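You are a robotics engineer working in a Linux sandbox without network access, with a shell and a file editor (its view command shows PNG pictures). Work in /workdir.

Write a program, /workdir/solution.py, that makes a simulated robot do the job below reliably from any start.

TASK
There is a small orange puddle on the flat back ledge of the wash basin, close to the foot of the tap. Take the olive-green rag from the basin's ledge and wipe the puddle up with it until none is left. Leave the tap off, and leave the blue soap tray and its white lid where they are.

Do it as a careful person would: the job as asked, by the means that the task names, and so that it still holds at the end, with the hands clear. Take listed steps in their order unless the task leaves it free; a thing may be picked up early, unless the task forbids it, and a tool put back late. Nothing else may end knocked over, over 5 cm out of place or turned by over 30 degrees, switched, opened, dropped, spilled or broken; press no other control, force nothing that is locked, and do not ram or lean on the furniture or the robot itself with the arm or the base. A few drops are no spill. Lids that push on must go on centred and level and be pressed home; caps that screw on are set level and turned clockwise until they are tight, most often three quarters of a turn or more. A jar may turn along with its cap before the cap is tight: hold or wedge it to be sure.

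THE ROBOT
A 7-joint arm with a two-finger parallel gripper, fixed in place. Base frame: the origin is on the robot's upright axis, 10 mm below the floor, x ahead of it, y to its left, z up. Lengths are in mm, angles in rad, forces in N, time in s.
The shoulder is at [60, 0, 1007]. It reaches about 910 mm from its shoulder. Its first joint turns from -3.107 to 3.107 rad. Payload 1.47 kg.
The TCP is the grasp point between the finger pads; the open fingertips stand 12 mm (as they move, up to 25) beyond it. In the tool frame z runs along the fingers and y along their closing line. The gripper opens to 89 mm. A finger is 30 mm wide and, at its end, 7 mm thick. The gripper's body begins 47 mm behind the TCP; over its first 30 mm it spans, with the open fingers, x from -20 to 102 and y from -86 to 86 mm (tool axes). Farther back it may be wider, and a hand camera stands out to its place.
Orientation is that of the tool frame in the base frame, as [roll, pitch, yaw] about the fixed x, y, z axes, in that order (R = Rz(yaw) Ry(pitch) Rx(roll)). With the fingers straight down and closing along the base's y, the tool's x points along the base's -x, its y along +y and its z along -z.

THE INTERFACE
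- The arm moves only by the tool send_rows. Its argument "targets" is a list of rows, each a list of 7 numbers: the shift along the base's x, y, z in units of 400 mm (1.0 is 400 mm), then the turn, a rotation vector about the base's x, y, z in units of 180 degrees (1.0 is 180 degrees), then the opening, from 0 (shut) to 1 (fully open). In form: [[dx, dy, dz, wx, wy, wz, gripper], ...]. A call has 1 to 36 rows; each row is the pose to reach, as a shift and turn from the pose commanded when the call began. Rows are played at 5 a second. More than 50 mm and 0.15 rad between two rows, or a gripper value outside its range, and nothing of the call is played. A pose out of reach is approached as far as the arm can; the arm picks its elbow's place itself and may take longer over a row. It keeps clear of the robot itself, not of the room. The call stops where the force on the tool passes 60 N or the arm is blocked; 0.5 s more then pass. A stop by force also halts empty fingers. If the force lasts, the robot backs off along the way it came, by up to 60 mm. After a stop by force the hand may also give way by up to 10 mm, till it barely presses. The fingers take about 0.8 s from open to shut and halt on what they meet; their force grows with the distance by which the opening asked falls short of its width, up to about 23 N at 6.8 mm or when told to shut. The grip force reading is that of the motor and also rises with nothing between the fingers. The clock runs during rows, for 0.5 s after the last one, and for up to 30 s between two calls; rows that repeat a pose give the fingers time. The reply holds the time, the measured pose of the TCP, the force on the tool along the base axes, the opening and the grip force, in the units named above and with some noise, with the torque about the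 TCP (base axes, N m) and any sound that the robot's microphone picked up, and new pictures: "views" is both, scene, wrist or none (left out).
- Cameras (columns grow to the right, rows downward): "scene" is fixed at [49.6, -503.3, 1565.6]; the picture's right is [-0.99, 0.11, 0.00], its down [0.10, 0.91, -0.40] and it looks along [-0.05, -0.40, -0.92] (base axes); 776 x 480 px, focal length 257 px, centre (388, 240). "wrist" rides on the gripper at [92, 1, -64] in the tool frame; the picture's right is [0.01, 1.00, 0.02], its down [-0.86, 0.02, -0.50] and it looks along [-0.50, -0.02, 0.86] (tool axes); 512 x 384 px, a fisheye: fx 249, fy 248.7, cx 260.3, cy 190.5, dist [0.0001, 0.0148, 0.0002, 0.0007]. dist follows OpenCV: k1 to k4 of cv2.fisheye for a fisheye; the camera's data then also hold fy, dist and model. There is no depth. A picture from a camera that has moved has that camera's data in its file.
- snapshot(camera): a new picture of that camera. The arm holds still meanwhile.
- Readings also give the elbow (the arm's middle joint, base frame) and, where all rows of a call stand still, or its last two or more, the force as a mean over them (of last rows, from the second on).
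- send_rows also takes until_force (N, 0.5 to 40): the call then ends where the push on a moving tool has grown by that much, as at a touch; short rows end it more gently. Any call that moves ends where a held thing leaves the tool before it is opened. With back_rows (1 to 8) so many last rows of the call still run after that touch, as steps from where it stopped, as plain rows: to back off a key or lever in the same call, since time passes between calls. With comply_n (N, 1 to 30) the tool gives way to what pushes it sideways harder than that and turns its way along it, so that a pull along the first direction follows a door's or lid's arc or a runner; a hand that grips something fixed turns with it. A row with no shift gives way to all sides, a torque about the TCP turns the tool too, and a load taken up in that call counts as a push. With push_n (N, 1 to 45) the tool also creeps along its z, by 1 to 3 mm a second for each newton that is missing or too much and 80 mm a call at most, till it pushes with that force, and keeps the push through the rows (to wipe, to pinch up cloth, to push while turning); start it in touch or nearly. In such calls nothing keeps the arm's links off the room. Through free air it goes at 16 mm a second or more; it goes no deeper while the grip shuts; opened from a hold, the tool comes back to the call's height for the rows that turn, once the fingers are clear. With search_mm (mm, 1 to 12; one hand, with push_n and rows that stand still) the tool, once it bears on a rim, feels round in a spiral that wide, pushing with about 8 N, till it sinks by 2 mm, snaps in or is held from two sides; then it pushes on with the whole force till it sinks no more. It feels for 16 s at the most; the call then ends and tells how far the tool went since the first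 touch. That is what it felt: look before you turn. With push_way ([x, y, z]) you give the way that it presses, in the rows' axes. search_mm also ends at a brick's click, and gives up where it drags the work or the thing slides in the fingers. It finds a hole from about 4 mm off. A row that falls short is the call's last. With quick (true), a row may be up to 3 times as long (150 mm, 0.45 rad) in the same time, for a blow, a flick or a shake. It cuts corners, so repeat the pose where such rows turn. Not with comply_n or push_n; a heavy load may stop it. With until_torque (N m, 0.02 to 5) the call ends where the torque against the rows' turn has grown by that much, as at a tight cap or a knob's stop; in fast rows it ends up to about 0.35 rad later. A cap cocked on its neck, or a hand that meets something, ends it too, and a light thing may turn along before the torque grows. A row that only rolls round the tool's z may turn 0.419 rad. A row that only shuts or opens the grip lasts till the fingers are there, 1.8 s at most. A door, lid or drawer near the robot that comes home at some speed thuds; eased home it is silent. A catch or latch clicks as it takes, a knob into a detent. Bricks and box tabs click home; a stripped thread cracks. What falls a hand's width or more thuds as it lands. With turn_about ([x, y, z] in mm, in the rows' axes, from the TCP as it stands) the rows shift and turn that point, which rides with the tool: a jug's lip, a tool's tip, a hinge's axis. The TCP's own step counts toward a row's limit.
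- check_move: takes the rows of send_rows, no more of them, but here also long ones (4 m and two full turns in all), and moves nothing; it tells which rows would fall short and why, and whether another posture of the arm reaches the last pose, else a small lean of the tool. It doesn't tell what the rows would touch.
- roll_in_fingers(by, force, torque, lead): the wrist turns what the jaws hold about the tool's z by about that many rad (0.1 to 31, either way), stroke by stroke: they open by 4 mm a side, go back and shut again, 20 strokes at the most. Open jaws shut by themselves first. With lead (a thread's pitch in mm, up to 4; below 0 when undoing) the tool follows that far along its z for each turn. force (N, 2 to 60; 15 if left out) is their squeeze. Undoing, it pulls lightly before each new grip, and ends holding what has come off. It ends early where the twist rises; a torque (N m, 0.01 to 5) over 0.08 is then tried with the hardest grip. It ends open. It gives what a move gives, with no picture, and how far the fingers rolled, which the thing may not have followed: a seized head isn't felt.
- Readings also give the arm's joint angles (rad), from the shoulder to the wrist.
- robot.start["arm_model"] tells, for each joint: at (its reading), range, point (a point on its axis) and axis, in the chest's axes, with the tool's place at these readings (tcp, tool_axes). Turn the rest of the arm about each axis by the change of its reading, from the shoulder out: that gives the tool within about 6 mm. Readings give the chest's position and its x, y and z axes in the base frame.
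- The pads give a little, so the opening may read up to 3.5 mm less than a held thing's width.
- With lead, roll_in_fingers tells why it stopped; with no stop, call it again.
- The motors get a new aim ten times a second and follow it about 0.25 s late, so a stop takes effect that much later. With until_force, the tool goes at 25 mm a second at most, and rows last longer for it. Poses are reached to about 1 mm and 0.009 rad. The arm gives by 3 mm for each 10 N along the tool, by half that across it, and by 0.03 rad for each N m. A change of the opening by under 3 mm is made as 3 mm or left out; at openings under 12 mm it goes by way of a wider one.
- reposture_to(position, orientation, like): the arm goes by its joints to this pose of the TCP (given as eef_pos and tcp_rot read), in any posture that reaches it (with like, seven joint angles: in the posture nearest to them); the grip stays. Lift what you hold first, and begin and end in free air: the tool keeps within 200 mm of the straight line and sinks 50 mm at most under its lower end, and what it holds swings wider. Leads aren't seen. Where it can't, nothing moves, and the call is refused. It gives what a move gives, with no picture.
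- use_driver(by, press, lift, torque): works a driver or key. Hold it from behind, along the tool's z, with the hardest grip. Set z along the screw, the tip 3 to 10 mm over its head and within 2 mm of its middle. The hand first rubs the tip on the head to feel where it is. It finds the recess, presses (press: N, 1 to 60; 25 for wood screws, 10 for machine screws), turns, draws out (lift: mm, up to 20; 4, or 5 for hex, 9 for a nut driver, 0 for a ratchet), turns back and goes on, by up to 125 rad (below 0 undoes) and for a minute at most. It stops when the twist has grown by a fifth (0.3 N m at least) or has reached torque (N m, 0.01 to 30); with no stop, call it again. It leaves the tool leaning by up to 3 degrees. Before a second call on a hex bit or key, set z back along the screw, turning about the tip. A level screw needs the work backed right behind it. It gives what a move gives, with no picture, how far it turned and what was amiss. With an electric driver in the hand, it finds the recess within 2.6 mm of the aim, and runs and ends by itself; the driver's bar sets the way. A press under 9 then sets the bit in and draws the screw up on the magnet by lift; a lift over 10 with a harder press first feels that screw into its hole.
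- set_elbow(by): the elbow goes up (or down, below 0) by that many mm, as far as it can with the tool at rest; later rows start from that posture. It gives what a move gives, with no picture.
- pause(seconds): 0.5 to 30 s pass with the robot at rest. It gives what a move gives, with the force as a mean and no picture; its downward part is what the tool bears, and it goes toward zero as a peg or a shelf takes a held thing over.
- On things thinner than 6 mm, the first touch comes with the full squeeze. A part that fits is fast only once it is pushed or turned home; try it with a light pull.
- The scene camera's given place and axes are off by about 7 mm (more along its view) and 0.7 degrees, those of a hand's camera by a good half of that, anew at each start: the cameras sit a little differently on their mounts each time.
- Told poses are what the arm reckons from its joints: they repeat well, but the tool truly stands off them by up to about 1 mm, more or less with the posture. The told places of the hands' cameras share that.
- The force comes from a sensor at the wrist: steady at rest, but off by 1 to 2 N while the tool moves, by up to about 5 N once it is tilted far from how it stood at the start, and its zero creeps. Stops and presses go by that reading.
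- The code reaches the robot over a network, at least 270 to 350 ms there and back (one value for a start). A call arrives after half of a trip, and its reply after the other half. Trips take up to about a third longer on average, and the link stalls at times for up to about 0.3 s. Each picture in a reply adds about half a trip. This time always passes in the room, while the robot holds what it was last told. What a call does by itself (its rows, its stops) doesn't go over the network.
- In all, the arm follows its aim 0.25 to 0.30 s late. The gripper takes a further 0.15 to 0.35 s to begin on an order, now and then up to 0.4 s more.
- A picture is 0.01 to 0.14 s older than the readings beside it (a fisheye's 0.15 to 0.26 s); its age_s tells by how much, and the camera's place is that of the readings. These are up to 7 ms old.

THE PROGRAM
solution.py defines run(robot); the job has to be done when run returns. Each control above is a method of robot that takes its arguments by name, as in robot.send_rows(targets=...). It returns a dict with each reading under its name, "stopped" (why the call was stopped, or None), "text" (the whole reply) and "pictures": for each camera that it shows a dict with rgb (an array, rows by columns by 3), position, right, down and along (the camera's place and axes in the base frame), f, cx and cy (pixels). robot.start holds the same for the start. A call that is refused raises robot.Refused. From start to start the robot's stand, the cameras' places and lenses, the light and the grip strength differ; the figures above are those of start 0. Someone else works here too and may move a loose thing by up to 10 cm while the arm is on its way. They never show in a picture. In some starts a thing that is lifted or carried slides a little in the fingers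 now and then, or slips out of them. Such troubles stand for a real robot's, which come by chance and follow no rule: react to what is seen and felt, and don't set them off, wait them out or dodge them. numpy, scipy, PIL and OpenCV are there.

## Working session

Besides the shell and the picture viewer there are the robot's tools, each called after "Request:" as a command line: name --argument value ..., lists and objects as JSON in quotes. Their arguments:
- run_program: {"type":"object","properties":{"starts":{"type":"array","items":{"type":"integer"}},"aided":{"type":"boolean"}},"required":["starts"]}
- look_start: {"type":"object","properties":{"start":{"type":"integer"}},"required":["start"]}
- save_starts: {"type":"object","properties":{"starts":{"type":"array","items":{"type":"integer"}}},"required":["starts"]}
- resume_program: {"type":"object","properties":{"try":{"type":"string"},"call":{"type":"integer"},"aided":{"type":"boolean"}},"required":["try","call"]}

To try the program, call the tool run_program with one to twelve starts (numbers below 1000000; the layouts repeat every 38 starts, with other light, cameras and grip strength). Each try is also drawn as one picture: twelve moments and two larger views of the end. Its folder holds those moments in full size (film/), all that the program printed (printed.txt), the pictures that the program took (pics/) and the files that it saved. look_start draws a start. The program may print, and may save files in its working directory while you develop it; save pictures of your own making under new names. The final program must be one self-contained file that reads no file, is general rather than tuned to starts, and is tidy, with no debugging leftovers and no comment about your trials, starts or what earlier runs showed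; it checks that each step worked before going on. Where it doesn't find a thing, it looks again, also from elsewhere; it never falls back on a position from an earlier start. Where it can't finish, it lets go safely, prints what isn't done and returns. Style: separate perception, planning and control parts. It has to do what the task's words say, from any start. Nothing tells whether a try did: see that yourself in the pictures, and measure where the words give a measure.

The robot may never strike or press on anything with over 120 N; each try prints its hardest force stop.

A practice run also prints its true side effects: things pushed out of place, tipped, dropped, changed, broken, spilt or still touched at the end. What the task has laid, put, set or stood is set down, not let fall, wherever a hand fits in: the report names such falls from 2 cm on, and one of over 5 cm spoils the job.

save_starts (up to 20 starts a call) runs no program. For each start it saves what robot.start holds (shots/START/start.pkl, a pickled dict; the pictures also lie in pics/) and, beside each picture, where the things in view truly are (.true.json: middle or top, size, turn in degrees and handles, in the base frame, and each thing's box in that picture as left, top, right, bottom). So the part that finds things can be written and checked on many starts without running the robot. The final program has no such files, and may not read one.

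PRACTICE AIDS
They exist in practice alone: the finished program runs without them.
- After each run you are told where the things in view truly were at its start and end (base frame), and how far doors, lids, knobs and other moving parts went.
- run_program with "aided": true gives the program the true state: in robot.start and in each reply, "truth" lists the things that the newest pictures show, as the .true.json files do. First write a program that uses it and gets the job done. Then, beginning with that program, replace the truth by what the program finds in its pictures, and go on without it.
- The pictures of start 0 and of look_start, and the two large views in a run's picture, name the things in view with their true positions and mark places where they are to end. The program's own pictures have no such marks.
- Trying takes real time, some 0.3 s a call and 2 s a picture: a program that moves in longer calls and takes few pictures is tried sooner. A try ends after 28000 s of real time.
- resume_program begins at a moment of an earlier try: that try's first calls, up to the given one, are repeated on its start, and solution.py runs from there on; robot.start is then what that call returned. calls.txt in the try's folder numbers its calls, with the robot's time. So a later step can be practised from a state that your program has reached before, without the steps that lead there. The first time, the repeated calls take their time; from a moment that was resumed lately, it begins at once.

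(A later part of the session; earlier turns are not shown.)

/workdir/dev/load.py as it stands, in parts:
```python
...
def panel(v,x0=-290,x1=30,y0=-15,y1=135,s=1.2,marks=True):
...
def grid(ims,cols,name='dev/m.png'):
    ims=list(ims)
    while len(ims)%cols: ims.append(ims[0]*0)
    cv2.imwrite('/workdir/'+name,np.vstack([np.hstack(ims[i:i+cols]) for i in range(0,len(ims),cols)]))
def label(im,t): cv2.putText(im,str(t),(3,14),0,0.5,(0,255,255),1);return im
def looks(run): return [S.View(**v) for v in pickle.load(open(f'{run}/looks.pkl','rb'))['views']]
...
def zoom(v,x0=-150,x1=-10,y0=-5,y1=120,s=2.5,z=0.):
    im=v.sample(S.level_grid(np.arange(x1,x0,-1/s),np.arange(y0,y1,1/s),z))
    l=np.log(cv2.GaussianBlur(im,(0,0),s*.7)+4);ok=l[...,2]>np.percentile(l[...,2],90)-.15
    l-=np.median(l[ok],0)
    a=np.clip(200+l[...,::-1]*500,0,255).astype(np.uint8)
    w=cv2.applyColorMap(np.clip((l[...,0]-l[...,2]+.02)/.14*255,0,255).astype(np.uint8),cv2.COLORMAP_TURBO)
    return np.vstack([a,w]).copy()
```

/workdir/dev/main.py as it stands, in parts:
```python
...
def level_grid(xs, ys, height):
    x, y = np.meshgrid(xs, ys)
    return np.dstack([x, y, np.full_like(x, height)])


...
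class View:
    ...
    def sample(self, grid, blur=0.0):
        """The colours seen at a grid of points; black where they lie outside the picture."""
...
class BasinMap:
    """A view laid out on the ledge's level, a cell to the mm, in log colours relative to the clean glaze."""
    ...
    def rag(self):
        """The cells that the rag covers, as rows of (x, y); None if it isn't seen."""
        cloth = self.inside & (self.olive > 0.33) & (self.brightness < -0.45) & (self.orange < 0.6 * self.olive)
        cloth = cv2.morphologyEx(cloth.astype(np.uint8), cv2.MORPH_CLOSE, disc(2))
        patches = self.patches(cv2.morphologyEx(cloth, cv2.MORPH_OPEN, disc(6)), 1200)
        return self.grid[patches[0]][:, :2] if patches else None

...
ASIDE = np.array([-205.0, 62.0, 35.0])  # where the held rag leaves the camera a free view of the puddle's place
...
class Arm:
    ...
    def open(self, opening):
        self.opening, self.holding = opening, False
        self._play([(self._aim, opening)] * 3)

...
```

Request:
run_program --starts '[1,2,4,5,9,10,13,21]'

```text
start 1: the program ran to its end; ended at 145 s after 56 calls; force stops 0; side effects: none; picture: runs/013_start1/film.png
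truly, at the start (base frame, mm): wiping rag middle [161.0, -782.0, 838.0], its own corners [[251.0, -768.0, 852.0], [139.0, -864.0, 855.0], [136.0, -861.0, 848.0], [248.0, -768.0, 854.0]], 48% lying open
truly, at the end (base frame, mm): wiping rag middle [157.0, -775.0, 844.0], its own corners [[235.0, -750.0, 869.0], [136.0, -853.0, 862.0], [137.0, -850.0, 859.0], [222.0, -735.0, 863.0]], 42% lying open; basin tap middle [303.0, -653.0, 941.0], turned to 0.0 degrees (shut 0.0, open 90.0); soap case lid middle [342.0, -583.0, 847.0], turned 162.0 degrees; soap case middle [437.0, -485.0, 843.0], turned -123.0 degrees
truly, parts that move: basin tap turns from 0 (shut) to 90 (open) degrees: 0 at the start, 0 to 0 on the way, 0 at the end
Done: the puddle is wiped up and the rag is back on the ledge.

start 2: the program ran to its end; ended at 133 s after 56 calls; force stops 0; side effects: none; picture: runs/013_start2/film.png
truly, at the start (base frame, mm): wiping rag middle [171.0, -787.0, 839.0], its own corners [[260.0, -767.0, 853.0], [153.0, -870.0, 856.0], [151.0, -866.0, 849.0], [257.0, -768.0, 855.0]], 48% lying open; basin tap middle [305.0, -650.0, 942.0], turned to 0.0 degrees (shut 0.0, open 90.0); soap case lid middle [352.0, -581.0, 849.0], turned 170.0 degrees
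truly, at the end (base frame, mm): wiping rag middle [166.0, -774.0, 845.0], its own corners [[207.0, -725.0, 849.0], [152.0, -846.0, 864.0], [152.0, -841.0, 852.0], [212.0, -719.0, 859.0]], 32% lying open; basin tap middle [305.0, -650.0, 942.0], turned to 0.0 degrees (shut 0.0, open 90.0); soap case lid middle [352.0, -581.0, 849.0], turned 170.0 degrees; soap case middle [428.0, -476.0, 844.0], turned -111.0 degrees
truly, parts that move: basin tap turns from 0 (shut) to 90 (open) degrees: 0 at the start, 0 to 0 on the way, 0 at the end
Done: the puddle is wiped up and the rag is back on the ledge.

start 4: the program ran to its end; ended at 139 s after 56 calls; force stops 0; side effects: none; picture: runs/013_start4/film.png
truly, at the start (base frame, mm): wiping rag middle [713.0, -343.0, 851.0], its own corners [[762.0, -266.0, 865.0], [759.0, -414.0, 867.0], [755.0, -413.0, 861.0], [761.0, -268.0, 867.0]], 48% lying open
truly, at the end (base frame, mm): wiping rag middle [710.0, -356.0, 856.0], its own corners [[728.0, -335.0, 853.0], [759.0, -413.0, 856.0], [753.0, -411.0, 854.0], [712.0, -309.0, 848.0]], 32% lying open; basin tap middle [712.0, -151.0, 954.0], turned to 0.0 degrees (shut 0.0, open 90.0); soap case lid middle [688.0, -73.0, 860.0], turned -151.0 degrees; soap case middle [675.0, 60.0, 856.0], turned -87.0 degrees
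truly, parts that move: basin tap turns from 0 (shut) to 90 (open) degrees: 0 at the start, 0 to 0 on the way, 0 at the end
Done: the puddle is wiped up and the rag is back on the ledge.

start 5: the program ran to its end; ended at 145 s after 56 calls; force stops 0; side effects: none; picture: runs/013_start5/film.png
truly, at the start (base frame, mm): wiping rag middle [662.0, -460.0, 850.0], its own corners [[716.0, -387.0, 864.0], [704.0, -534.0, 867.0], [700.0, -533.0, 860.0], [715.0, -389.0, 866.0]], 48% lying open; basin tap middle [672.0, -269.0, 953.0], turned to 0.0 degrees (shut 0.0, open 90.0); soap case middle [651.0, -55.0, 855.0], turned -63.0 degrees; soap case lid middle [659.0, -182.0, 859.0], turned -155.0 degrees
truly, at the end (base frame, mm): wiping rag middle [659.0, -442.0, 859.0], its own corners [[660.0, -398.0, 856.0], [661.0, -505.0, 876.0], [660.0, -502.0, 870.0], [651.0, -399.0, 850.0]], 24% lying open; basin tap middle [672.0, -269.0, 953.0], turned to 0.0 degrees (shut 0.0, open 90.0); soap case lid middle [659.0, -182.0, 859.0], turned -155.0 degrees; soap case middle [651.0, -55.0, 855.0], turned -63.0 degrees
truly, parts that move: basin tap turns from 0 (shut) to 90 (open) degrees: 0 at the start, 0 to 0 on the way, 0 at the end
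Done: the puddle is wiped up and the rag is back on the ledge.

start 9: the program ran to its end; ended at 140 s after 56 calls; force stops 0; side effects: none; picture: runs/013_start9/film.png
truly, at the start (base frame, mm): wiping rag middle [683.0, -275.0, 841.0], its own corners [[727.0, -196.0, 855.0], [733.0, -344.0, 857.0], [729.0, -343.0, 851.0], [726.0, -198.0, 857.0]], 48% lying open; basin tap middle [670.0, -84.0, 944.0], turned to 0.0 degrees (shut 0.0, open 90.0); soap case lid middle [641.0, -8.0, 850.0], turned -133.0 degrees
truly, at the end (base frame, mm): wiping rag middle [676.0, -290.0, 847.0], its own corners [[681.0, -302.0, 836.0], [716.0, -358.0, 845.0], [710.0, -350.0, 857.0], [681.0, -228.0, 840.0]], 33% lying open; basin tap middle [670.0, -84.0, 944.0], turned to 0.0 degrees (shut 0.0, open 90.0); soap case lid middle [641.0, -8.0, 850.0], turned -133.0 degrees; soap case middle [618.0, 126.0, 846.0], turned -74.0 degrees
truly, parts that move: basin tap turns from 0 (shut) to 90 (open) degrees: 0 at the start, 0 to 0 on the way, 0 at the end
Done: the puddle is wiped up and the rag is back on the ledge.

start 10: the program ran to its end; ended at 140 s after 57 calls; force stops 0; side effects: none; picture: runs/013_start10/film.png
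truly, at the start (base frame, mm): wiping rag middle [256.0, -692.0, 846.0], its own corners [[342.0, -663.0, 860.0], [247.0, -776.0, 862.0], [244.0, -773.0, 856.0], [340.0, -664.0, 862.0]], 48% lying open; soap case middle [479.0, -350.0, 851.0], turned -122.0 degrees; soap case lid middle [413.0, -471.0, 855.0], turned -177.0 degrees; basin tap middle [376.0, -542.0, 949.0], turned to 0.0 degrees (shut 0.0, open 90.0)
truly, at the end (base frame, mm): wiping rag middle [248.0, -692.0, 851.0], its own corners [[294.0, -681.0, 841.0], [254.0, -770.0, 848.0], [254.0, -763.0, 847.0], [286.0, -661.0, 852.0]], 35% lying open; basin tap middle [376.0, -542.0, 949.0], turned to 0.0 degrees (shut 0.0, open 90.0); soap case lid middle [413.0, -471.0, 855.0], turned -177.0 degrees; soap case middle [479.0, -350.0, 851.0], turned -122.0 degrees
truly, parts that move: basin tap turns from 0 (shut) to 90 (open) degrees: 0 at the start, 0 to 0 on the way, 0 at the end
Done: the puddle is wiped up and the rag is back on the ledge.

start 13: the program ran to its end; ended at 142 s after 57 calls; force stops 0; side effects: none; picture: runs/013_start13/film.png
truly, at the start (base frame, mm): wiping rag middle [235.0, -717.0, 840.0], its own corners [[322.0, -692.0, 854.0], [223.0, -801.0, 857.0], [220.0, -798.0, 850.0], [320.0, -693.0, 856.0]], 48% lying open; soap case middle [466.0, -384.0, 845.0], turned -107.0 degrees; soap case lid middle [395.0, -502.0, 849.0], turned -175.0 degrees; basin tap middle [360.0, -572.0, 943.0], turned to 0.0 degrees (shut 0.0, open 90.0)
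truly, at the end (base frame, mm): wiping rag middle [234.0, -713.0, 851.0], its own corners [[301.0, -716.0, 851.0], [210.0, -768.0, 840.0], [192.0, -776.0, 861.0], [288.0, -692.0, 874.0]], 31% lying open; basin tap middle [360.0, -572.0, 943.0], turned to 0.0 degrees (shut 0.0, open 90.0); soap case lid middle [395.0, -502.0, 849.0], turned -175.0 degrees; soap case middle [466.0, -384.0, 845.0], turned -107.0 degrees
truly, parts that move: basin tap turns from 0 (shut) to 90 (open) degrees: 0 at the start, 0 to 0 on the way, 0 at the end
Done: the puddle is wiped up and the rag is back on the ledge.

start 21: the program ran to its end; ended at 144 s after 56 calls; force stops 0; side effects: none; picture: runs/013_start21/film.png
truly, at the start (base frame, mm): wiping rag middle [625.0, -481.0, 840.0], its own corners [[683.0, -411.0, 855.0], [663.0, -557.0, 857.0], [659.0, -556.0, 851.0], [681.0, -412.0, 856.0]], 48% lying open; basin tap middle [646.0, -290.0, 943.0], turned to 0.0 degrees (shut 0.0, open 90.0); soap case lid middle [634.0, -208.0, 850.0], turned -159.0 degrees
truly, at the end (base frame, mm): wiping rag middle [623.0, -477.0, 845.0], its own corners [[623.0, -480.0, 837.0], [670.0, -517.0, 862.0], [668.0, -537.0, 852.0], [621.0, -417.0, 860.0]], 35% lying open; basin tap middle [646.0, -290.0, 943.0], turned to 0.0 degrees (shut 0.0, open 90.0); soap case lid middle [634.0, -208.0, 850.0], turned -159.0 degrees; soap case middle [639.0, -75.0, 846.0], turned -55.0 degrees
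truly, parts that move: basin tap turns from 0 (shut) to 90 (open) degrees: 0 at the start, 0 to 0 on the way, 0 at the end
Done: the puddle is wiped up and the rag is back on the ledge.
```

```bash
cd /workdir; cat > dev/rv.py <<'E'
from load import *
import re
runs=sorted(glob.glob(f'runs/{sys.argv[1]}_*'),key=lambda r:int(r.split('start')[1]))
mode=sys.argv[2] if len(sys.argv)>2 else 'p'
ims=[]
for r in runs:
    L=looks(r);s=r.split('start')[1]
    if mode=='p': ims+=[label(panel(L[i],s=1.0),f'{s}:{i}') for i in(2,3,-2,-1)]
    elif mode=='e': ims+=[label(panel(L[i],s=1.0),f'{s}:{i}') for i in(0,-1)]
    elif mode=='a': ims+=[label(panel(v,s=1.0),f'{s}:{i}') for i,v in enumerate(L)]
    else: ims+=[label(zoom(L[int(mode)],x0=-140,x1=-5,s=2.2 if len(runs)<9 else 1.55),s)]
    log=open(r+'/log.txt').read().split('\n')
    T=[l for l in log if ' T tip' in l];P=[l for l in log if ' P tip' in l]
    num=lambda l,k:np.array(re.search(k+r' \[(.*?)\]',l).group(1).split(),float)
    print(s,'touch',[int(num(l,'tip')[2].round()) for l in T],'end',[int(num(l,'tip')[2].round()) for l in P],'w',[l.split(' w ')[1].split()[0] for l in P[:-1:3]],'spill',[l.split('spill ')[1].split(',')[0].strip('[(]') for l in log if 'LOOK' in l])
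grid(ims,4 if len(runs)<9 or mode in 'pea' else 6)
E
python3 dev/rv.py 013
```

```text
1 touch [0, 4, 3, 5, 4, 3, 4, 3] end [2, 3, 2, 2, 2, 2, 2, -1] w ['8.5', '8.1', '8.1'] spill ['3693', '3655', '3680', '', '', '']
2 touch [-1, 5, 5, 6, 5, 5, 6, 5] end [1, 3, 4, 4, 4, 4, 4, 1] w ['7.6', '6.5', '6.1'] spill ['3733', '3714', '3745', '', '', '']
4 touch [-1, 5, 5, 5, 6, 4, 4, 4] end [1, 3, 3, 2, 2, 3, 2, 0] w ['7.5', '6.9', '6.9'] spill ['3691', '3655', '3625', '', '', '']
5 touch [-2, 3, 3, 4, 4, 4, 4, 6] end [0, 2, 2, 3, 3, 3, 3, -2] w ['9.0', '8.6', '8.6'] spill ['3668', '3626', '3678', '', '', '']
9 touch [-1, 6, 7, 7, 6, 5, 5, 4] end [2, 3, 5, 4, 3, 4, 3, 0] w ['7.2', '6.8', '6.8'] spill ['3662', '3634', '3609', '', '', '']
10 touch [0, 7, 6, 6, 6, 6, 6, 6] end [2, 5, 5, 5, 5, 5, 5, 0] w ['7.0', '6.3', '6.3'] spill ['3616', '3629', '3594', '', '', '']
13 touch [1, 5, 4, 5, 5, 4, 5, 7] end [3, 4, 4, 4, 4, 4, 4, -1] w ['7.3', '6.6', '6.3'] spill ['3744', '3735', '3761', '', '', '']
21 touch [0, 6, 6, 7, 7, 5, 5, 4] end [2, 4, 4, 3, 4, 4, 4, 0] w ['8.8', '6.0', '6.0'] spill ['3705', '3679', '3733', '', '', '']
```

View /workdir/dev/m.png

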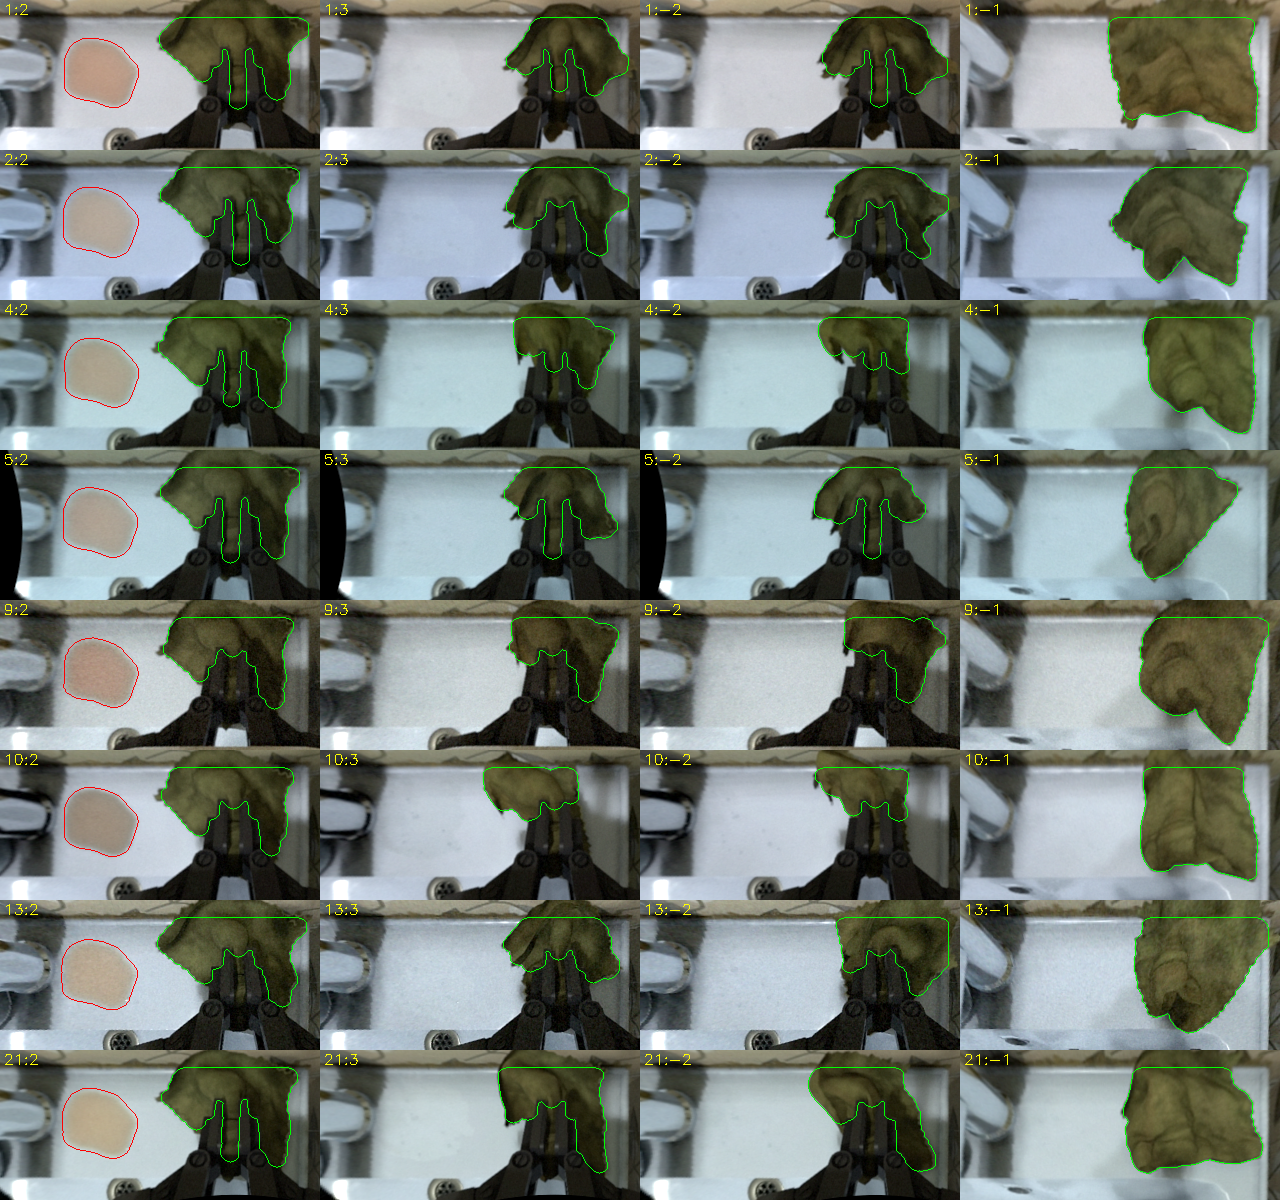

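```bash
cd /workdir; cat > dev/df.py <<'E'
from load import *
runs=sorted(glob.glob(f'runs/{sys.argv[1]}_*'),key=lambda r:int(r.split('start')[1]))
i,j=(int(sys.argv[2]),int(sys.argv[3])) if len(sys.argv)>2 else (0,-1)
ims=[];s=1.25
for r in runs:
    L=looks(r);g=S.level_grid(np.arange(15,-150,-1/s),np.arange(-8,135,1/s),0.)
    a,b=[np.log(cv2.GaussianBlur(L[k].sample(g),(0,0),s)+4) for k in(i,j)]
    d=b-a;d-=np.median(d[b[...,2]>np.percentile(b[...,2],50)],0)
    e=b-np.median(b[b[...,2]>np.percentile(b[...,2],90)-.15],0)
    ims.append(label(np.vstack([np.clip(200+e[...,::-1]*450,0,255),np.clip(128+d[...,::-1]*450,0,255)]).astype(np.uint8).copy(),r.split('start')[1]))
grid(ims,6 if len(ims)>8 else 4)
E
python3 dev/df.py 013
```

```text
(no output)
```

View /workdir/dev/m.png

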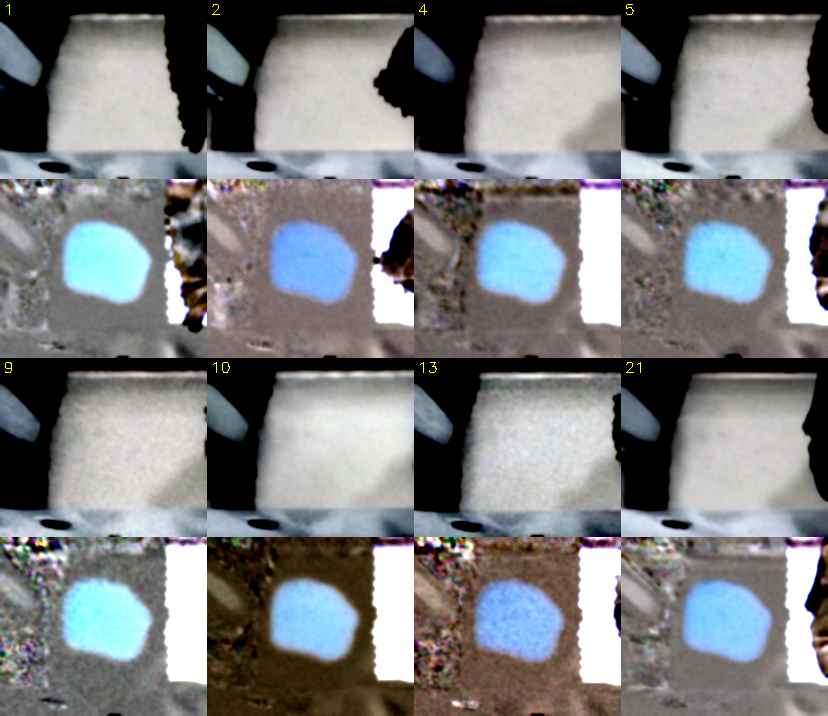

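Request:
run_program --starts '[44,45,49,50,52,53,54,55,60,61,62,63]'

```text
start 44: the program ran to its end; ended at 147 s after 57 calls; force stops 0; side effects: none; picture: runs/014_start44/film.png
truly, at the start (base frame, mm): wiping rag middle [223.0, -734.0, 855.0], its own corners [[311.0, -713.0, 869.0], [207.0, -817.0, 871.0], [204.0, -814.0, 865.0], [309.0, -714.0, 871.0]], 48% lying open; soap case middle [475.0, -423.0, 860.0], turned -110.0 degrees; basin tap middle [355.0, -595.0, 958.0], turned to 0.0 degrees (shut 0.0, open 90.0); soap case lid middle [399.0, -522.0, 864.0], turned 173.0 degrees
truly, at the end (base frame, mm): wiping rag middle [223.0, -721.0, 863.0], its own corners [[266.0, -692.0, 872.0], [182.0, -772.0, 881.0], [182.0, -769.0, 880.0], [265.0, -687.0, 872.0]], 28% lying open; basin tap middle [355.0, -595.0, 958.0], turned to 0.0 degrees (shut 0.0, open 90.0); soap case lid middle [399.0, -522.0, 864.0], turned 173.0 degrees; soap case middle [475.0, -423.0, 860.0], turned -110.0 degrees
truly, parts that move: basin tap turns from 0 (shut) to 90 (open) degrees: 0 at the start, 0 to 0 on the way, 0 at the end
Done: the puddle is wiped up and the rag is back on the ledge.

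start 45: the program ran to its end; ended at 142 s after 56 calls; force stops 0; side effects: none; picture: runs/014_start45/film.png
truly, at the start (base frame, mm): wiping rag middle [254.0, -724.0, 840.0], its own corners [[340.0, -697.0, 855.0], [243.0, -808.0, 857.0], [240.0, -805.0, 851.0], [338.0, -698.0, 856.0]], 48% lying open; basin tap middle [377.0, -577.0, 944.0], turned to 0.0 degrees (shut 0.0, open 90.0); soap case lid middle [418.0, -498.0, 850.0], turned 163.0 degrees; soap case middle [489.0, -397.0, 846.0], turned -127.0 degrees
truly, at the end (base frame, mm): wiping rag middle [257.0, -712.0, 847.0], its own corners [[277.0, -697.0, 836.0], [248.0, -783.0, 838.0], [250.0, -776.0, 845.0], [273.0, -687.0, 836.0]], 26% lying open; basin tap middle [377.0, -577.0, 944.0], turned to 0.0 degrees (shut 0.0, open 90.0); soap case lid middle [418.0, -498.0, 850.0], turned 163.0 degrees; soap case middle [489.0, -397.0, 846.0], turned -127.0 degrees
truly, parts that move: basin tap turns from 0 (shut) to 90 (open) degrees: 0 at the start, 0 to 0 on the way, 0 at the end
Done: the puddle is wiped up and the rag is back on the ledge.

start 49: the program ran to its end; ended at 226 s after 87 calls; force stops 0; side effects: none; picture: runs/014_start49/film.png
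truly, at the start (base frame, mm): wiping rag middle [724.0, -333.0, 837.0], its own corners [[766.0, -252.0, 851.0], [777.0, -400.0, 853.0], [773.0, -399.0, 847.0], [765.0, -254.0, 853.0]], 48% lying open; basin tap middle [704.0, -142.0, 940.0], turned to 0.0 degrees (shut 0.0, open 90.0); soap case lid middle [677.0, -62.0, 846.0], turned -138.0 degrees; soap case middle [646.0, 62.0, 842.0], turned -45.0 degrees
truly, at the end (base frame, mm): wiping rag middle [717.0, -337.0, 847.0], its own corners [[736.0, -336.0, 832.0], [728.0, -384.0, 838.0], [715.0, -375.0, 837.0], [732.0, -303.0, 847.0]], 18% lying open; basin tap middle [704.0, -142.0, 940.0], turned to 0.0 degrees (shut 0.0, open 90.0); soap case lid middle [677.0, -62.0, 846.0], turned -138.0 degrees; soap case middle [646.0, 62.0, 842.0], turned -45.0 degrees
truly, parts that move: basin tap turns from 0 (shut) to 90 (open) degrees: 0 at the start, 0 to 0 on the way, 0 at the end
the rag is not back at its place; trying again
Done: the puddle is wiped up and the rag is back on the ledge.

start 50: the program ran to its end; ended at 140 s after 56 calls; force stops 0; side effects: none; picture: runs/014_start50/film.png
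truly, at the start (base frame, mm): wiping rag middle [767.0, 183.0, 854.0], its own corners [[749.0, 272.0, 868.0], [850.0, 164.0, 870.0], [846.0, 162.0, 864.0], [750.0, 270.0, 869.0]], 48% lying open; basin tap middle [632.0, 320.0, 957.0], turned to 0.0 degrees (shut 0.0, open 90.0)
truly, at the end (base frame, mm): wiping rag middle [745.0, 199.0, 860.0], its own corners [[791.0, 202.0, 849.0], [813.0, 206.0, 856.0], [804.0, 202.0, 854.0], [779.0, 211.0, 849.0]], 24% lying open; basin tap middle [632.0, 320.0, 957.0], turned to 0.0 degrees (shut 0.0, open 90.0); soap case lid middle [559.0, 370.0, 863.0], turned -104.0 degrees; soap case middle [458.0, 443.0, 859.0], turned -7.0 degrees
truly, parts that move: basin tap turns from 0 (shut) to 90 (open) degrees: 0 at the start, 0 to 0 on the way, 0 at the end
Done: the puddle is wiped up and the rag is back on the ledge.

start 52: the program ran to its end; ended at 144 s after 56 calls; force stops 0; side effects: none; picture: runs/014_start52/film.png
truly, at the start (base frame, mm): wiping rag middle [209.0, -748.0, 853.0], its own corners [[298.0, -729.0, 868.0], [191.0, -831.0, 870.0], [189.0, -827.0, 864.0], [296.0, -729.0, 869.0]], 48% lying open; bathroom door middle [-562.0, -167.0, 1007.0], turned to 0.0 degrees (shut 0.0, open 100.0)
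truly, at the end (base frame, mm): wiping rag middle [211.0, -736.0, 862.0], its own corners [[244.0, -701.0, 868.0], [178.0, -791.0, 878.0], [175.0, -788.0, 872.0], [236.0, -699.0, 856.0]], 26% lying open; basin tap middle [345.0, -612.0, 956.0], turned to 0.0 degrees (shut 0.0, open 90.0); soap case lid middle [392.0, -546.0, 863.0], turned -180.0 degrees; soap case middle [456.0, -432.0, 859.0], turned -98.0 degrees
truly, parts that move: bathroom door turns from 0 (shut) to 100 (open) degrees: 0 at the start, 0 to 0 on the way, 0 at the end; basin tap turns from 0 (shut) to 90 (open) degrees: 0 at the start, 0 to 0 on the way, 0 at the end
Done: the puddle is wiped up and the rag is back on the ledge.

start 53: the program ran to its end; ended at 149 s after 56 calls; force stops 0; side effects: none; picture: runs/014_start53/film.png
truly, at the start (base frame, mm): wiping rag middle [271.0, -711.0, 842.0], its own corners [[357.0, -682.0, 856.0], [262.0, -795.0, 859.0], [259.0, -792.0, 852.0], [355.0, -683.0, 858.0]], 48% lying open
truly, at the end (base frame, mm): wiping rag middle [274.0, -693.0, 851.0], its own corners [[317.0, -653.0, 864.0], [245.0, -751.0, 872.0], [242.0, -750.0, 867.0], [305.0, -648.0, 859.0]], 27% lying open; basin tap middle [390.0, -560.0, 945.0], turned to 0.0 degrees (shut 0.0, open 90.0); soap case lid middle [428.0, -486.0, 852.0], turned 164.0 degrees; soap case middle [493.0, -368.0, 847.0], turned -86.0 degrees
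truly, parts that move: basin tap turns from 0 (shut) to 90 (open) degrees: 0 at the start, 0 to 0 on the way, 0 at the end
Done: the puddle is wiped up and the rag is back on the ledge.

start 54: the program ran to its end; ended at 150 s after 56 calls; force stops 0; side effects: none; picture: runs/014_start54/film.png
truly, at the start (base frame, mm): wiping rag middle [114.0, -795.0, 847.0], its own corners [[205.0, -783.0, 862.0], [89.0, -876.0, 864.0], [87.0, -872.0, 858.0], [202.0, -784.0, 863.0]], 48% lying open; soap case middle [392.0, -507.0, 853.0], turned -118.0 degrees; soap case lid middle [302.0, -612.0, 857.0], turned 164.0 degrees; basin tap middle [261.0, -671.0, 950.0], turned to 0.0 degrees (shut 0.0, open 90.0)
truly, at the end (base frame, mm): wiping rag middle [108.0, -785.0, 855.0], its own corners [[163.0, -747.0, 873.0], [83.0, -857.0, 871.0], [78.0, -855.0, 866.0], [164.0, -752.0, 884.0]], 34% lying open; basin tap middle [261.0, -671.0, 950.0], turned to 0.0 degrees (shut 0.0, open 90.0); soap case lid middle [302.0, -612.0, 857.0], turned 164.0 degrees; soap case middle [392.0, -507.0, 853.0], turned -118.0 degrees
truly, parts that move: basin tap turns from 0 (shut) to 90 (open) degrees: 0 at the start, 0 to 0 on the way, 0 at the end
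Done: the puddle is wiped up and the rag is back on the ledge.

start 55: the program ran to its end; ended at 139 s after 56 calls; force stops 0; side effects: none; picture: runs/014_start55/film.png
truly, at the start (base frame, mm): wiping rag middle [258.0, -739.0, 851.0], its own corners [[346.0, -717.0, 865.0], [243.0, -823.0, 867.0], [240.0, -819.0, 861.0], [344.0, -717.0, 867.0]], 48% lying open; basin tap middle [388.0, -598.0, 954.0], turned to 0.0 degrees (shut 0.0, open 90.0); soap case lid middle [429.0, -525.0, 860.0], turned 170.0 degrees; soap case middle [505.0, -418.0, 856.0], turned -103.0 degrees
truly, at the end (base frame, mm): wiping rag middle [266.0, -725.0, 862.0], its own corners [[312.0, -708.0, 898.0], [254.0, -787.0, 861.0], [219.0, -783.0, 861.0], [299.0, -694.0, 889.0]], 30% lying open; basin tap middle [388.0, -598.0, 954.0], turned to 0.0 degrees (shut 0.0, open 90.0); soap case lid middle [429.0, -525.0, 860.0], turned 170.0 degrees; soap case middle [505.0, -418.0, 856.0], turned -103.0 degrees
truly, parts that move: basin tap turns from 0 (shut) to 90 (open) degrees: 0 at the start, 0 to 0 on the way, 0 at the end
Done: the puddle is wiped up and the rag is back on the ledge.

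start 60: the program ran to its end; ended at 139 s after 56 calls; force stops 0; side effects: none; picture: runs/014_start60/film.png
truly, at the start (base frame, mm): wiping rag middle [276.0, -724.0, 839.0], its own corners [[362.0, -694.0, 854.0], [268.0, -808.0, 856.0], [265.0, -805.0, 850.0], [359.0, -695.0, 855.0]], 48% lying open; basin tap middle [394.0, -572.0, 942.0], turned to 0.0 degrees (shut 0.0, open 90.0); soap case lid middle [422.0, -498.0, 849.0], turned 170.0 degrees; soap case middle [506.0, -387.0, 845.0], turned -111.0 degrees
truly, at the end (base frame, mm): wiping rag middle [270.0, -719.0, 847.0], its own corners [[327.0, -666.0, 871.0], [265.0, -794.0, 866.0], [262.0, -795.0, 864.0], [326.0, -669.0, 873.0]], 37% lying open; basin tap middle [394.0, -572.0, 942.0], turned to 0.0 degrees (shut 0.0, open 90.0); soap case lid middle [422.0, -498.0, 849.0], turned 170.0 degrees; soap case middle [506.0, -387.0, 845.0], turned -111.0 degrees
truly, parts that move: basin tap turns from 0 (shut) to 90 (open) degrees: 0 at the start, 0 to 0 on the way, 0 at the end
Done: the puddle is wiped up and the rag is back on the ledge.

start 61: the program ran to its end; ended at 148 s after 56 calls; force stops 0; side effects: none; picture: runs/014_start61/film.png
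truly, at the start (base frame, mm): wiping rag middle [187.0, -763.0, 844.0], its own corners [[276.0, -748.0, 858.0], [165.0, -845.0, 860.0], [162.0, -841.0, 854.0], [274.0, -748.0, 860.0]], 48% lying open
truly, at the end (base frame, mm): wiping rag middle [191.0, -752.0, 848.0], its own corners [[240.0, -761.0, 839.0], [202.0, -814.0, 841.0], [196.0, -817.0, 846.0], [212.0, -753.0, 839.0]], 28% lying open; basin tap middle [329.0, -633.0, 947.0], turned to 0.0 degrees (shut 0.0, open 90.0); soap case lid middle [369.0, -574.0, 853.0], turned 152.0 degrees; soap case middle [459.0, -463.0, 849.0], turned -123.0 degrees
truly, parts that move: basin tap turns from 0 (shut) to 90 (open) degrees: 0 at the start, 0 to 0 on the way, 0 at the end
Done: the puddle is wiped up and the rag is back on the ledge.

start 62: the program ran to its end; ended at 215 s after 87 calls; force stops 0; side effects: none; picture: runs/014_start62/film.png
truly, at the start (base frame, mm): wiping rag middle [96.0, -782.0, 855.0], its own corners [[186.0, -772.0, 870.0], [70.0, -863.0, 872.0], [68.0, -859.0, 866.0], [184.0, -773.0, 871.0]], 48% lying open
truly, at the end (base frame, mm): wiping rag middle [85.0, -777.0, 864.0], its own corners [[107.0, -796.0, 851.0], [49.0, -789.0, 855.0], [55.0, -791.0, 854.0], [128.0, -797.0, 858.0]], 18% lying open; basin tap middle [245.0, -660.0, 959.0], turned to 0.0 degrees (shut 0.0, open 90.0); soap case lid middle [296.0, -597.0, 865.0], turned 165.0 degrees; soap case middle [383.0, -504.0, 861.0], turned -116.0 degrees
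truly, parts that move: basin tap turns from 0 (shut) to 90 (open) degrees: 0 at the start, 0 to 0 on the way, 0 at the end
the rag is not back at its place; trying again
Done: the puddle is wiped up and the rag is back on the ledge.

start 63: the program ran to its end; ended at 150 s after 59 calls; force stops 0; side effects: none; picture: runs/014_start63/film.png
truly, at the start (base frame, mm): wiping rag middle [148.0, -751.0, 837.0], its own corners [[238.0, -738.0, 851.0], [124.0, -832.0, 853.0], [122.0, -829.0, 847.0], [235.0, -738.0, 853.0]], 48% lying open; basin tap middle [292.0, -624.0, 940.0], turned to 0.0 degrees (shut 0.0, open 90.0); soap case middle [434.0, -464.0, 842.0], turned -108.0 degrees; soap case lid middle [337.0, -556.0, 846.0], turned 168.0 degrees
truly, at the end (base frame, mm): wiping rag middle [146.0, -744.0, 844.0], its own corners [[196.0, -707.0, 862.0], [120.0, -812.0, 862.0], [112.0, -809.0, 858.0], [196.0, -710.0, 868.0]], 33% lying open; basin tap middle [292.0, -624.0, 940.0], turned to 0.0 degrees (shut 0.0, open 90.0); soap case lid middle [337.0, -556.0, 846.0], turned 168.0 degrees; soap case middle [434.0, -464.0, 842.0], turned -108.0 degrees
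truly, parts that move: basin tap turns from 0 (shut) to 90 (open) degrees: 0 at the start, 0 to 0 on the way, 0 at the end
Done: the puddle is wiped up and the rag is back on the ledge.
```

```bash
cd /workdir; python3 dev/rv.py 014 e
```

```text
44 touch [0, 5, 6, 6, 6, 6, 7, 6] end [2, 2, 2, 4, 4, 4, 4, 0] w ['8.1', '7.0', '7.0'] spill ['3637', '3593', '3574', '', '', '']
45 touch [0, 6, 6, 6, 7, 6, 6, 8] end [2, 5, 6, 5, 6, 5, 5, -1] w ['7.6', '7.2', '6.8'] spill ['3654', '3666', '3593', '', '', '']
49 touch [-2, 4, 4, 4, 5, 4, 4, 6, -3, 4, 2, 2, 2] end [0, 3, 3, 3, 3, 3, 3, 3, 0, 1, 0, 1, -4] w ['8.4', '5.7', '5.7', '9.9'] spill ['3610', '3617', '3573', '', '', '', '', '', '', '', '']
50 touch [1, 6, 6, 6, 7, 6, 6, 9] end [3, 6, 6, 5, 6, 6, 6, 2] w ['8.8', '8.3', '8.3'] spill ['3697', '3689', '3655', '', '', '']
52 touch [-2, 4, 4, 5, 5, 5, 5, 6] end [0, 2, 2, 3, 3, 4, 4, -1] w ['7.2', '6.0', '6.0'] spill ['3684', '3670', '3645', '', '', '']
53 touch [-2, 4, 4, 6, 5, 5, 5, 6] end [1, 3, 1, 3, 4, 3, 4, 0] w ['8.8', '8.5', '8.5'] spill ['3659', '3660', '3627', '', '', '']
54 touch [0, 4, 4, 5, 7, 5, 5, 5] end [2, 2, 2, 4, 4, 3, 4, 0] w ['9.0', '8.3', '6.1'] spill ['3751', '3723', '3733', '', '', '']
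55 touch [-1, 4, 3, 4, 5, 4, 4, 4] end [1, 1, 1, 2, 2, 3, 2, -2] w ['7.2', '6.4', '6.4'] spill ['3649', '3639', '3613', '', '', '']
60 touch [-1, 3, 2, 4, 2, 2, 2, 2] end [1, 1, 1, 2, 2, 1, 2, -1] w ['8.8', '8.4', '8.4'] spill ['3699', '3692', '3626', '', '', '']
61 touch [0, 5, 6, 6, 6, 5, 5, 6] end [2, 3, 4, 3, 3, 3, 3, -1] w ['8.4', '8.0', '8.0'] spill ['3647', '3633', '3635', '', '', '']
62 touch [-1, 5, 5, 4, 6, 6, 5, 8, -4, 3, 2, 2, 2] end [1, 2, 4, 3, 4, 5, 4, 4, -1, 1, 1, 1, -2] w ['8.4', '8.0', '8.0', '11.2'] spill ['3690', '3672', '3657', '', '', '', '', '', '', '', '']
63 touch [0, 7, 7, 6, 7, 5, 6, 6] end [2, 3, 4, 3, 4, 4, 4, 0] w ['9.0', '5.8', '5.8'] spill ['3587', '3569', '3573', '', '', '']
```

View /workdir/dev/m.png

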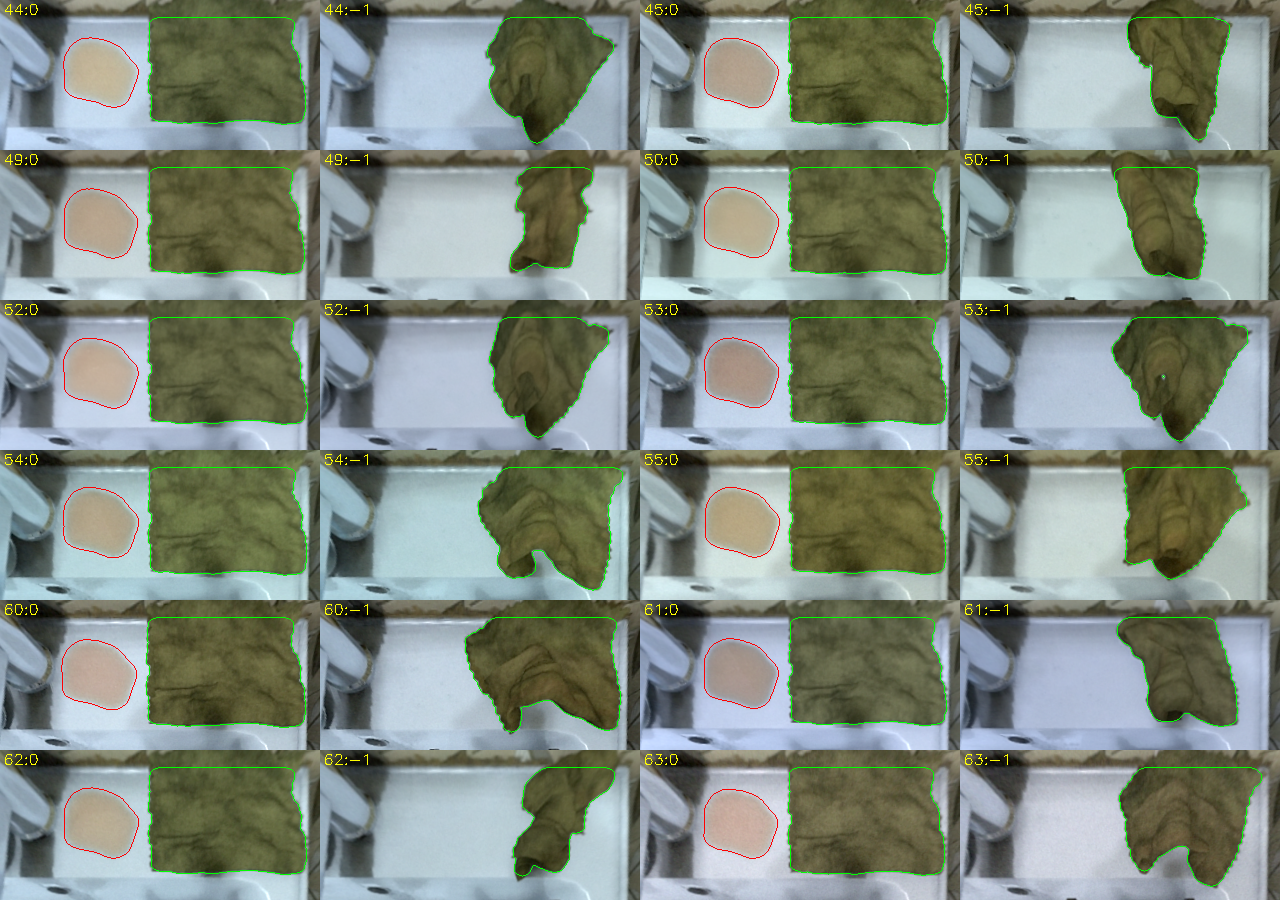

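```bash
cd /workdir; cat > dev/t.py <<'E'
from load import *
ims=[]
for s in(49,62):
    L=looks(f'runs/014_start{s}');ims+=[label(panel(L[i],s=1.0,x0=-310,x1=10),f'{s}:{i}') for i in(3,4,5,7)]
grid(ims,4)
for r in sorted(glob.glob('runs/01[34]_*')):
    L=looks(r);c=[S.BasinMap(L[i]).rag().mean(0) for i in(0,4,5)]
    print(r[-8:],'held-ASIDE',(c[1]-S.ASIDE[:2]).round(),'end-home',(c[2]-c[0]).round())
E
python3 dev/t.py; head -22 runs/014_start63/calls.txt | cut -c1-150
```

```text
3_start1 held-ASIDE [-10. -25.] end-home [-1. -3.]
_start10 held-ASIDE [  9. -39.] end-home [-13.   0.]
_start13 held-ASIDE [-23. -32.] end-home [-10.  -7.]
3_start2 held-ASIDE [-13. -25.] end-home [-1. -1.]
_start21 held-ASIDE [  1. -23.] end-home [-4. -3.]
3_start4 held-ASIDE [  7. -38.] end-home [-19.  -4.]
3_start5 held-ASIDE [  7. -28.] end-home [11. -7.]
3_start9 held-ASIDE [-22. -30.] end-home [-18.  -3.]
_start44 held-ASIDE [-12. -26.] end-home [ 1. -1.]
_start45 held-ASIDE [ 16. -38.] end-home [ 4. -6.]
_start49 held-ASIDE [ 17. -37.] end-home [38. -1.]
_start50 held-ASIDE [ 17. -26.] end-home [22. -2.]
_start52 held-ASIDE [  2. -33.] end-home [ 2. -5.]
_start53 held-ASIDE [  1. -25.] end-home [ 7. -5.]
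_start54 held-ASIDE [-14. -27.] end-home [-7. -1.]
_start55 held-ASIDE [ -8. -33.] end-home [ 8. -6.]
_start60 held-ASIDE [ -7. -24.] end-home [-4. -5.]
_start61 held-ASIDE [ 24. -27.] end-home [ 2. -3.]
_start62 held-ASIDE [ 24. -33.] end-home [39.  1.]
_start63 held-ASIDE [ -3. -33.] end-home [-4. -5.]
1 6.4 s send_rows
2 6.7 s snapshot
3 7.2 s snapshot
4 14.0 s send_rows
5 18.5 s send_rows
6 18.8 s snapshot
7 24.8 s send_rows
8 25.1 s snapshot
9 26.9 s send_rows
10 27.2 s snapshot
11 29.3 s send_rows
12 29.6 s snapshot
13 32.3 s send_rows
14 32.6 s snapshot
15 34.6 s send_rows
16 34.9 s snapshot
17 38.5 s send_rows
18 39.7 s send_rows
19 40.0 s snapshot
20 41.5 s send_rows
21 43.6 s send_rows
22 45.9 s send_rows
```

View /workdir/dev/m.png

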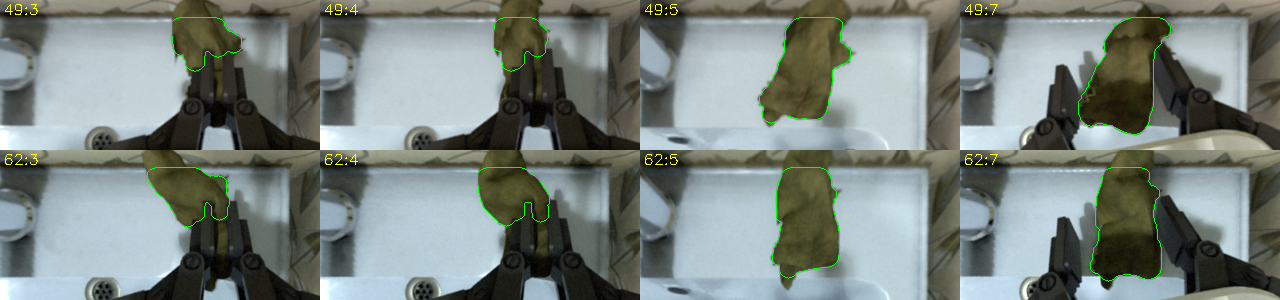

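Request:
save_starts --starts '[63,76,77,78,79,80,81,82,83,84,85,86,87,88,89,90,91,92,93,94]'

```text
shots/63: start.pkl, pics/000_scene.true.json, pics/000_wrist.true.json
shots/76: start.pkl, pics/000_scene.true.json, pics/000_wrist.true.json
shots/77: start.pkl, pics/000_scene.true.json, pics/000_wrist.true.json
shots/78: start.pkl, pics/000_scene.true.json, pics/000_wrist.true.json
shots/79: start.pkl, pics/000_scene.true.json, pics/000_wrist.true.json
shots/80: start.pkl, pics/000_scene.true.json, pics/000_wrist.true.json
shots/81: start.pkl, pics/000_scene.true.json, pics/000_wrist.true.json
shots/82: start.pkl, pics/000_scene.true.json, pics/000_wrist.true.json
shots/83: start.pkl, pics/000_scene.true.json, pics/000_wrist.true.json
shots/84: start.pkl, pics/000_scene.true.json, pics/000_wrist.true.json
shots/85: start.pkl, pics/000_scene.true.json, pics/000_wrist.true.json
shots/86: start.pkl, pics/000_scene.true.json, pics/000_wrist.true.json
shots/87: start.pkl, pics/000_scene.true.json, pics/000_wrist.true.json
shots/88: start.pkl, pics/000_scene.true.json, pics/000_wrist.true.json
shots/89: start.pkl, pics/000_scene.true.json, pics/000_wrist.true.json
shots/90: start.pkl, pics/000_scene.true.json, pics/000_wrist.true.json
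shots/91: start.pkl, pics/000_scene.true.json, pics/000_wrist.true.json
shots/92: start.pkl, pics/000_scene.true.json, pics/000_wrist.true.json
shots/93: start.pkl, pics/000_scene.true.json, pics/000_wrist.true.json
shots/94: start.pkl, pics/000_scene.true.json, pics/000_wrist.true.json
```

Request:
save_starts --starts '[95,96,97,98,99,100,101,114,115,116,117,118,119,120,121,122,123,124,125,126]'

```text
shots/95: start.pkl, pics/000_scene.true.json, pics/000_wrist.true.json
shots/96: start.pkl, pics/000_scene.true.json, pics/000_wrist.true.json
shots/97: start.pkl, pics/000_scene.true.json, pics/000_wrist.true.json
shots/98: start.pkl, pics/000_scene.true.json, pics/000_wrist.true.json
shots/99: start.pkl, pics/000_scene.true.json, pics/000_wrist.true.json
shots/100: start.pkl, pics/000_scene.true.json, pics/000_wrist.true.json
shots/101: start.pkl, pics/000_scene.true.json, pics/000_wrist.true.json
shots/114: start.pkl, pics/000_scene.true.json, pics/000_wrist.true.json
shots/115: start.pkl, pics/000_scene.true.json, pics/000_wrist.true.json
shots/116: start.pkl, pics/000_scene.true.json, pics/000_wrist.true.json
shots/117: start.pkl, pics/000_scene.true.json, pics/000_wrist.true.json
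shots/118: start.pkl, pics/000_scene.true.json, pics/000_wrist.true.json
shots/119: start.pkl, pics/000_scene.true.json, pics/000_wrist.true.json
shots/120: start.pkl, pics/000_scene.true.json, pics/000_wrist.true.json
shots/121: start.pkl, pics/000_scene.true.json, pics/000_wrist.true.json
shots/122: start.pkl, pics/000_scene.true.json, pics/000_wrist.true.json
shots/123: start.pkl, pics/000_scene.true.json, pics/000_wrist.true.json
shots/124: start.pkl, pics/000_scene.true.json, pics/000_wrist.true.json
shots/125: start.pkl, pics/000_scene.true.json, pics/000_wrist.true.json
shots/126: start.pkl, pics/000_scene.true.json, pics/000_wrist.true.json
```

Request:
save_starts --starts '[127,128,129,130,131,132,133,134,135,136,137,138,139,156,157,160,161,163,164,172]'

```text
shots/127: start.pkl, pics/000_scene.true.json, pics/000_wrist.true.json
shots/128: start.pkl, pics/000_scene.true.json, pics/000_wrist.true.json
shots/129: start.pkl, pics/000_scene.true.json, pics/000_wrist.true.json
shots/130: start.pkl, pics/000_scene.true.json, pics/000_wrist.true.json
shots/131: start.pkl, pics/000_scene.true.json, pics/000_wrist.true.json
shots/132: start.pkl, pics/000_scene.true.json, pics/000_wrist.true.json
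shots/133: start.pkl, pics/000_scene.true.json, pics/000_wrist.true.json
shots/134: start.pkl, pics/000_scene.true.json, pics/000_wrist.true.json
shots/135: start.pkl, pics/000_scene.true.json, pics/000_wrist.true.json
shots/136: start.pkl, pics/000_scene.true.json, pics/000_wrist.true.json
shots/137: start.pkl, pics/000_scene.true.json, pics/000_wrist.true.json
shots/138: start.pkl, pics/000_scene.true.json, pics/000_wrist.true.json
shots/139: start.pkl, pics/000_scene.true.json, pics/000_wrist.true.json
shots/156: start.pkl, pics/000_scene.true.json, pics/000_wrist.true.json
shots/157: start.pkl, pics/000_scene.true.json, pics/000_wrist.true.json
shots/160: start.pkl, pics/000_scene.true.json, pics/000_wrist.true.json
shots/161: start.pkl, pics/000_scene.true.json, pics/000_wrist.true.json
shots/163: start.pkl, pics/000_scene.true.json, pics/000_wrist.true.json
shots/164: start.pkl, pics/000_scene.true.json, pics/000_wrist.true.json
shots/172: start.pkl, pics/000_scene.true.json, pics/000_wrist.true.json
```

Request:
save_starts --starts '[173,177,194,195,198,199,201,202,210,211,215,240,248,278,286,316,324,354,362,392]'

```text
shots/173: start.pkl, pics/000_scene.true.json, pics/000_wrist.true.json
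shots/177: start.pkl, pics/000_scene.true.json, pics/000_wrist.true.json
shots/194: start.pkl, pics/000_scene.true.json, pics/000_wrist.true.json
shots/195: start.pkl, pics/000_scene.true.json, pics/000_wrist.true.json
shots/198: start.pkl, pics/000_scene.true.json, pics/000_wrist.true.json
shots/199: start.pkl, pics/000_scene.true.json, pics/000_wrist.true.json
shots/201: start.pkl, pics/000_scene.true.json, pics/000_wrist.true.json
shots/202: start.pkl, pics/000_scene.true.json, pics/000_wrist.true.json
shots/210: start.pkl, pics/000_scene.true.json, pics/000_wrist.true.json
shots/211: start.pkl, pics/000_scene.true.json, pics/000_wrist.true.json
shots/215: start.pkl, pics/000_scene.true.json, pics/000_wrist.true.json
shots/240: start.pkl, pics/000_scene.true.json, pics/000_wrist.true.json
shots/248: start.pkl, pics/000_scene.true.json, pics/000_wrist.true.json
shots/278: start.pkl, pics/000_scene.true.json, pics/000_wrist.true.json
shots/286: start.pkl, pics/000_scene.true.json, pics/000_wrist.true.json
shots/316: start.pkl, pics/000_scene.true.json, pics/000_wrist.true.json
shots/324: start.pkl, pics/000_scene.true.json, pics/000_wrist.true.json
shots/354: start.pkl, pics/000_scene.true.json, pics/000_wrist.true.json
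shots/362: start.pkl, pics/000_scene.true.json, pics/000_wrist.true.json
shots/392: start.pkl, pics/000_scene.true.json, pics/000_wrist.true.json
```

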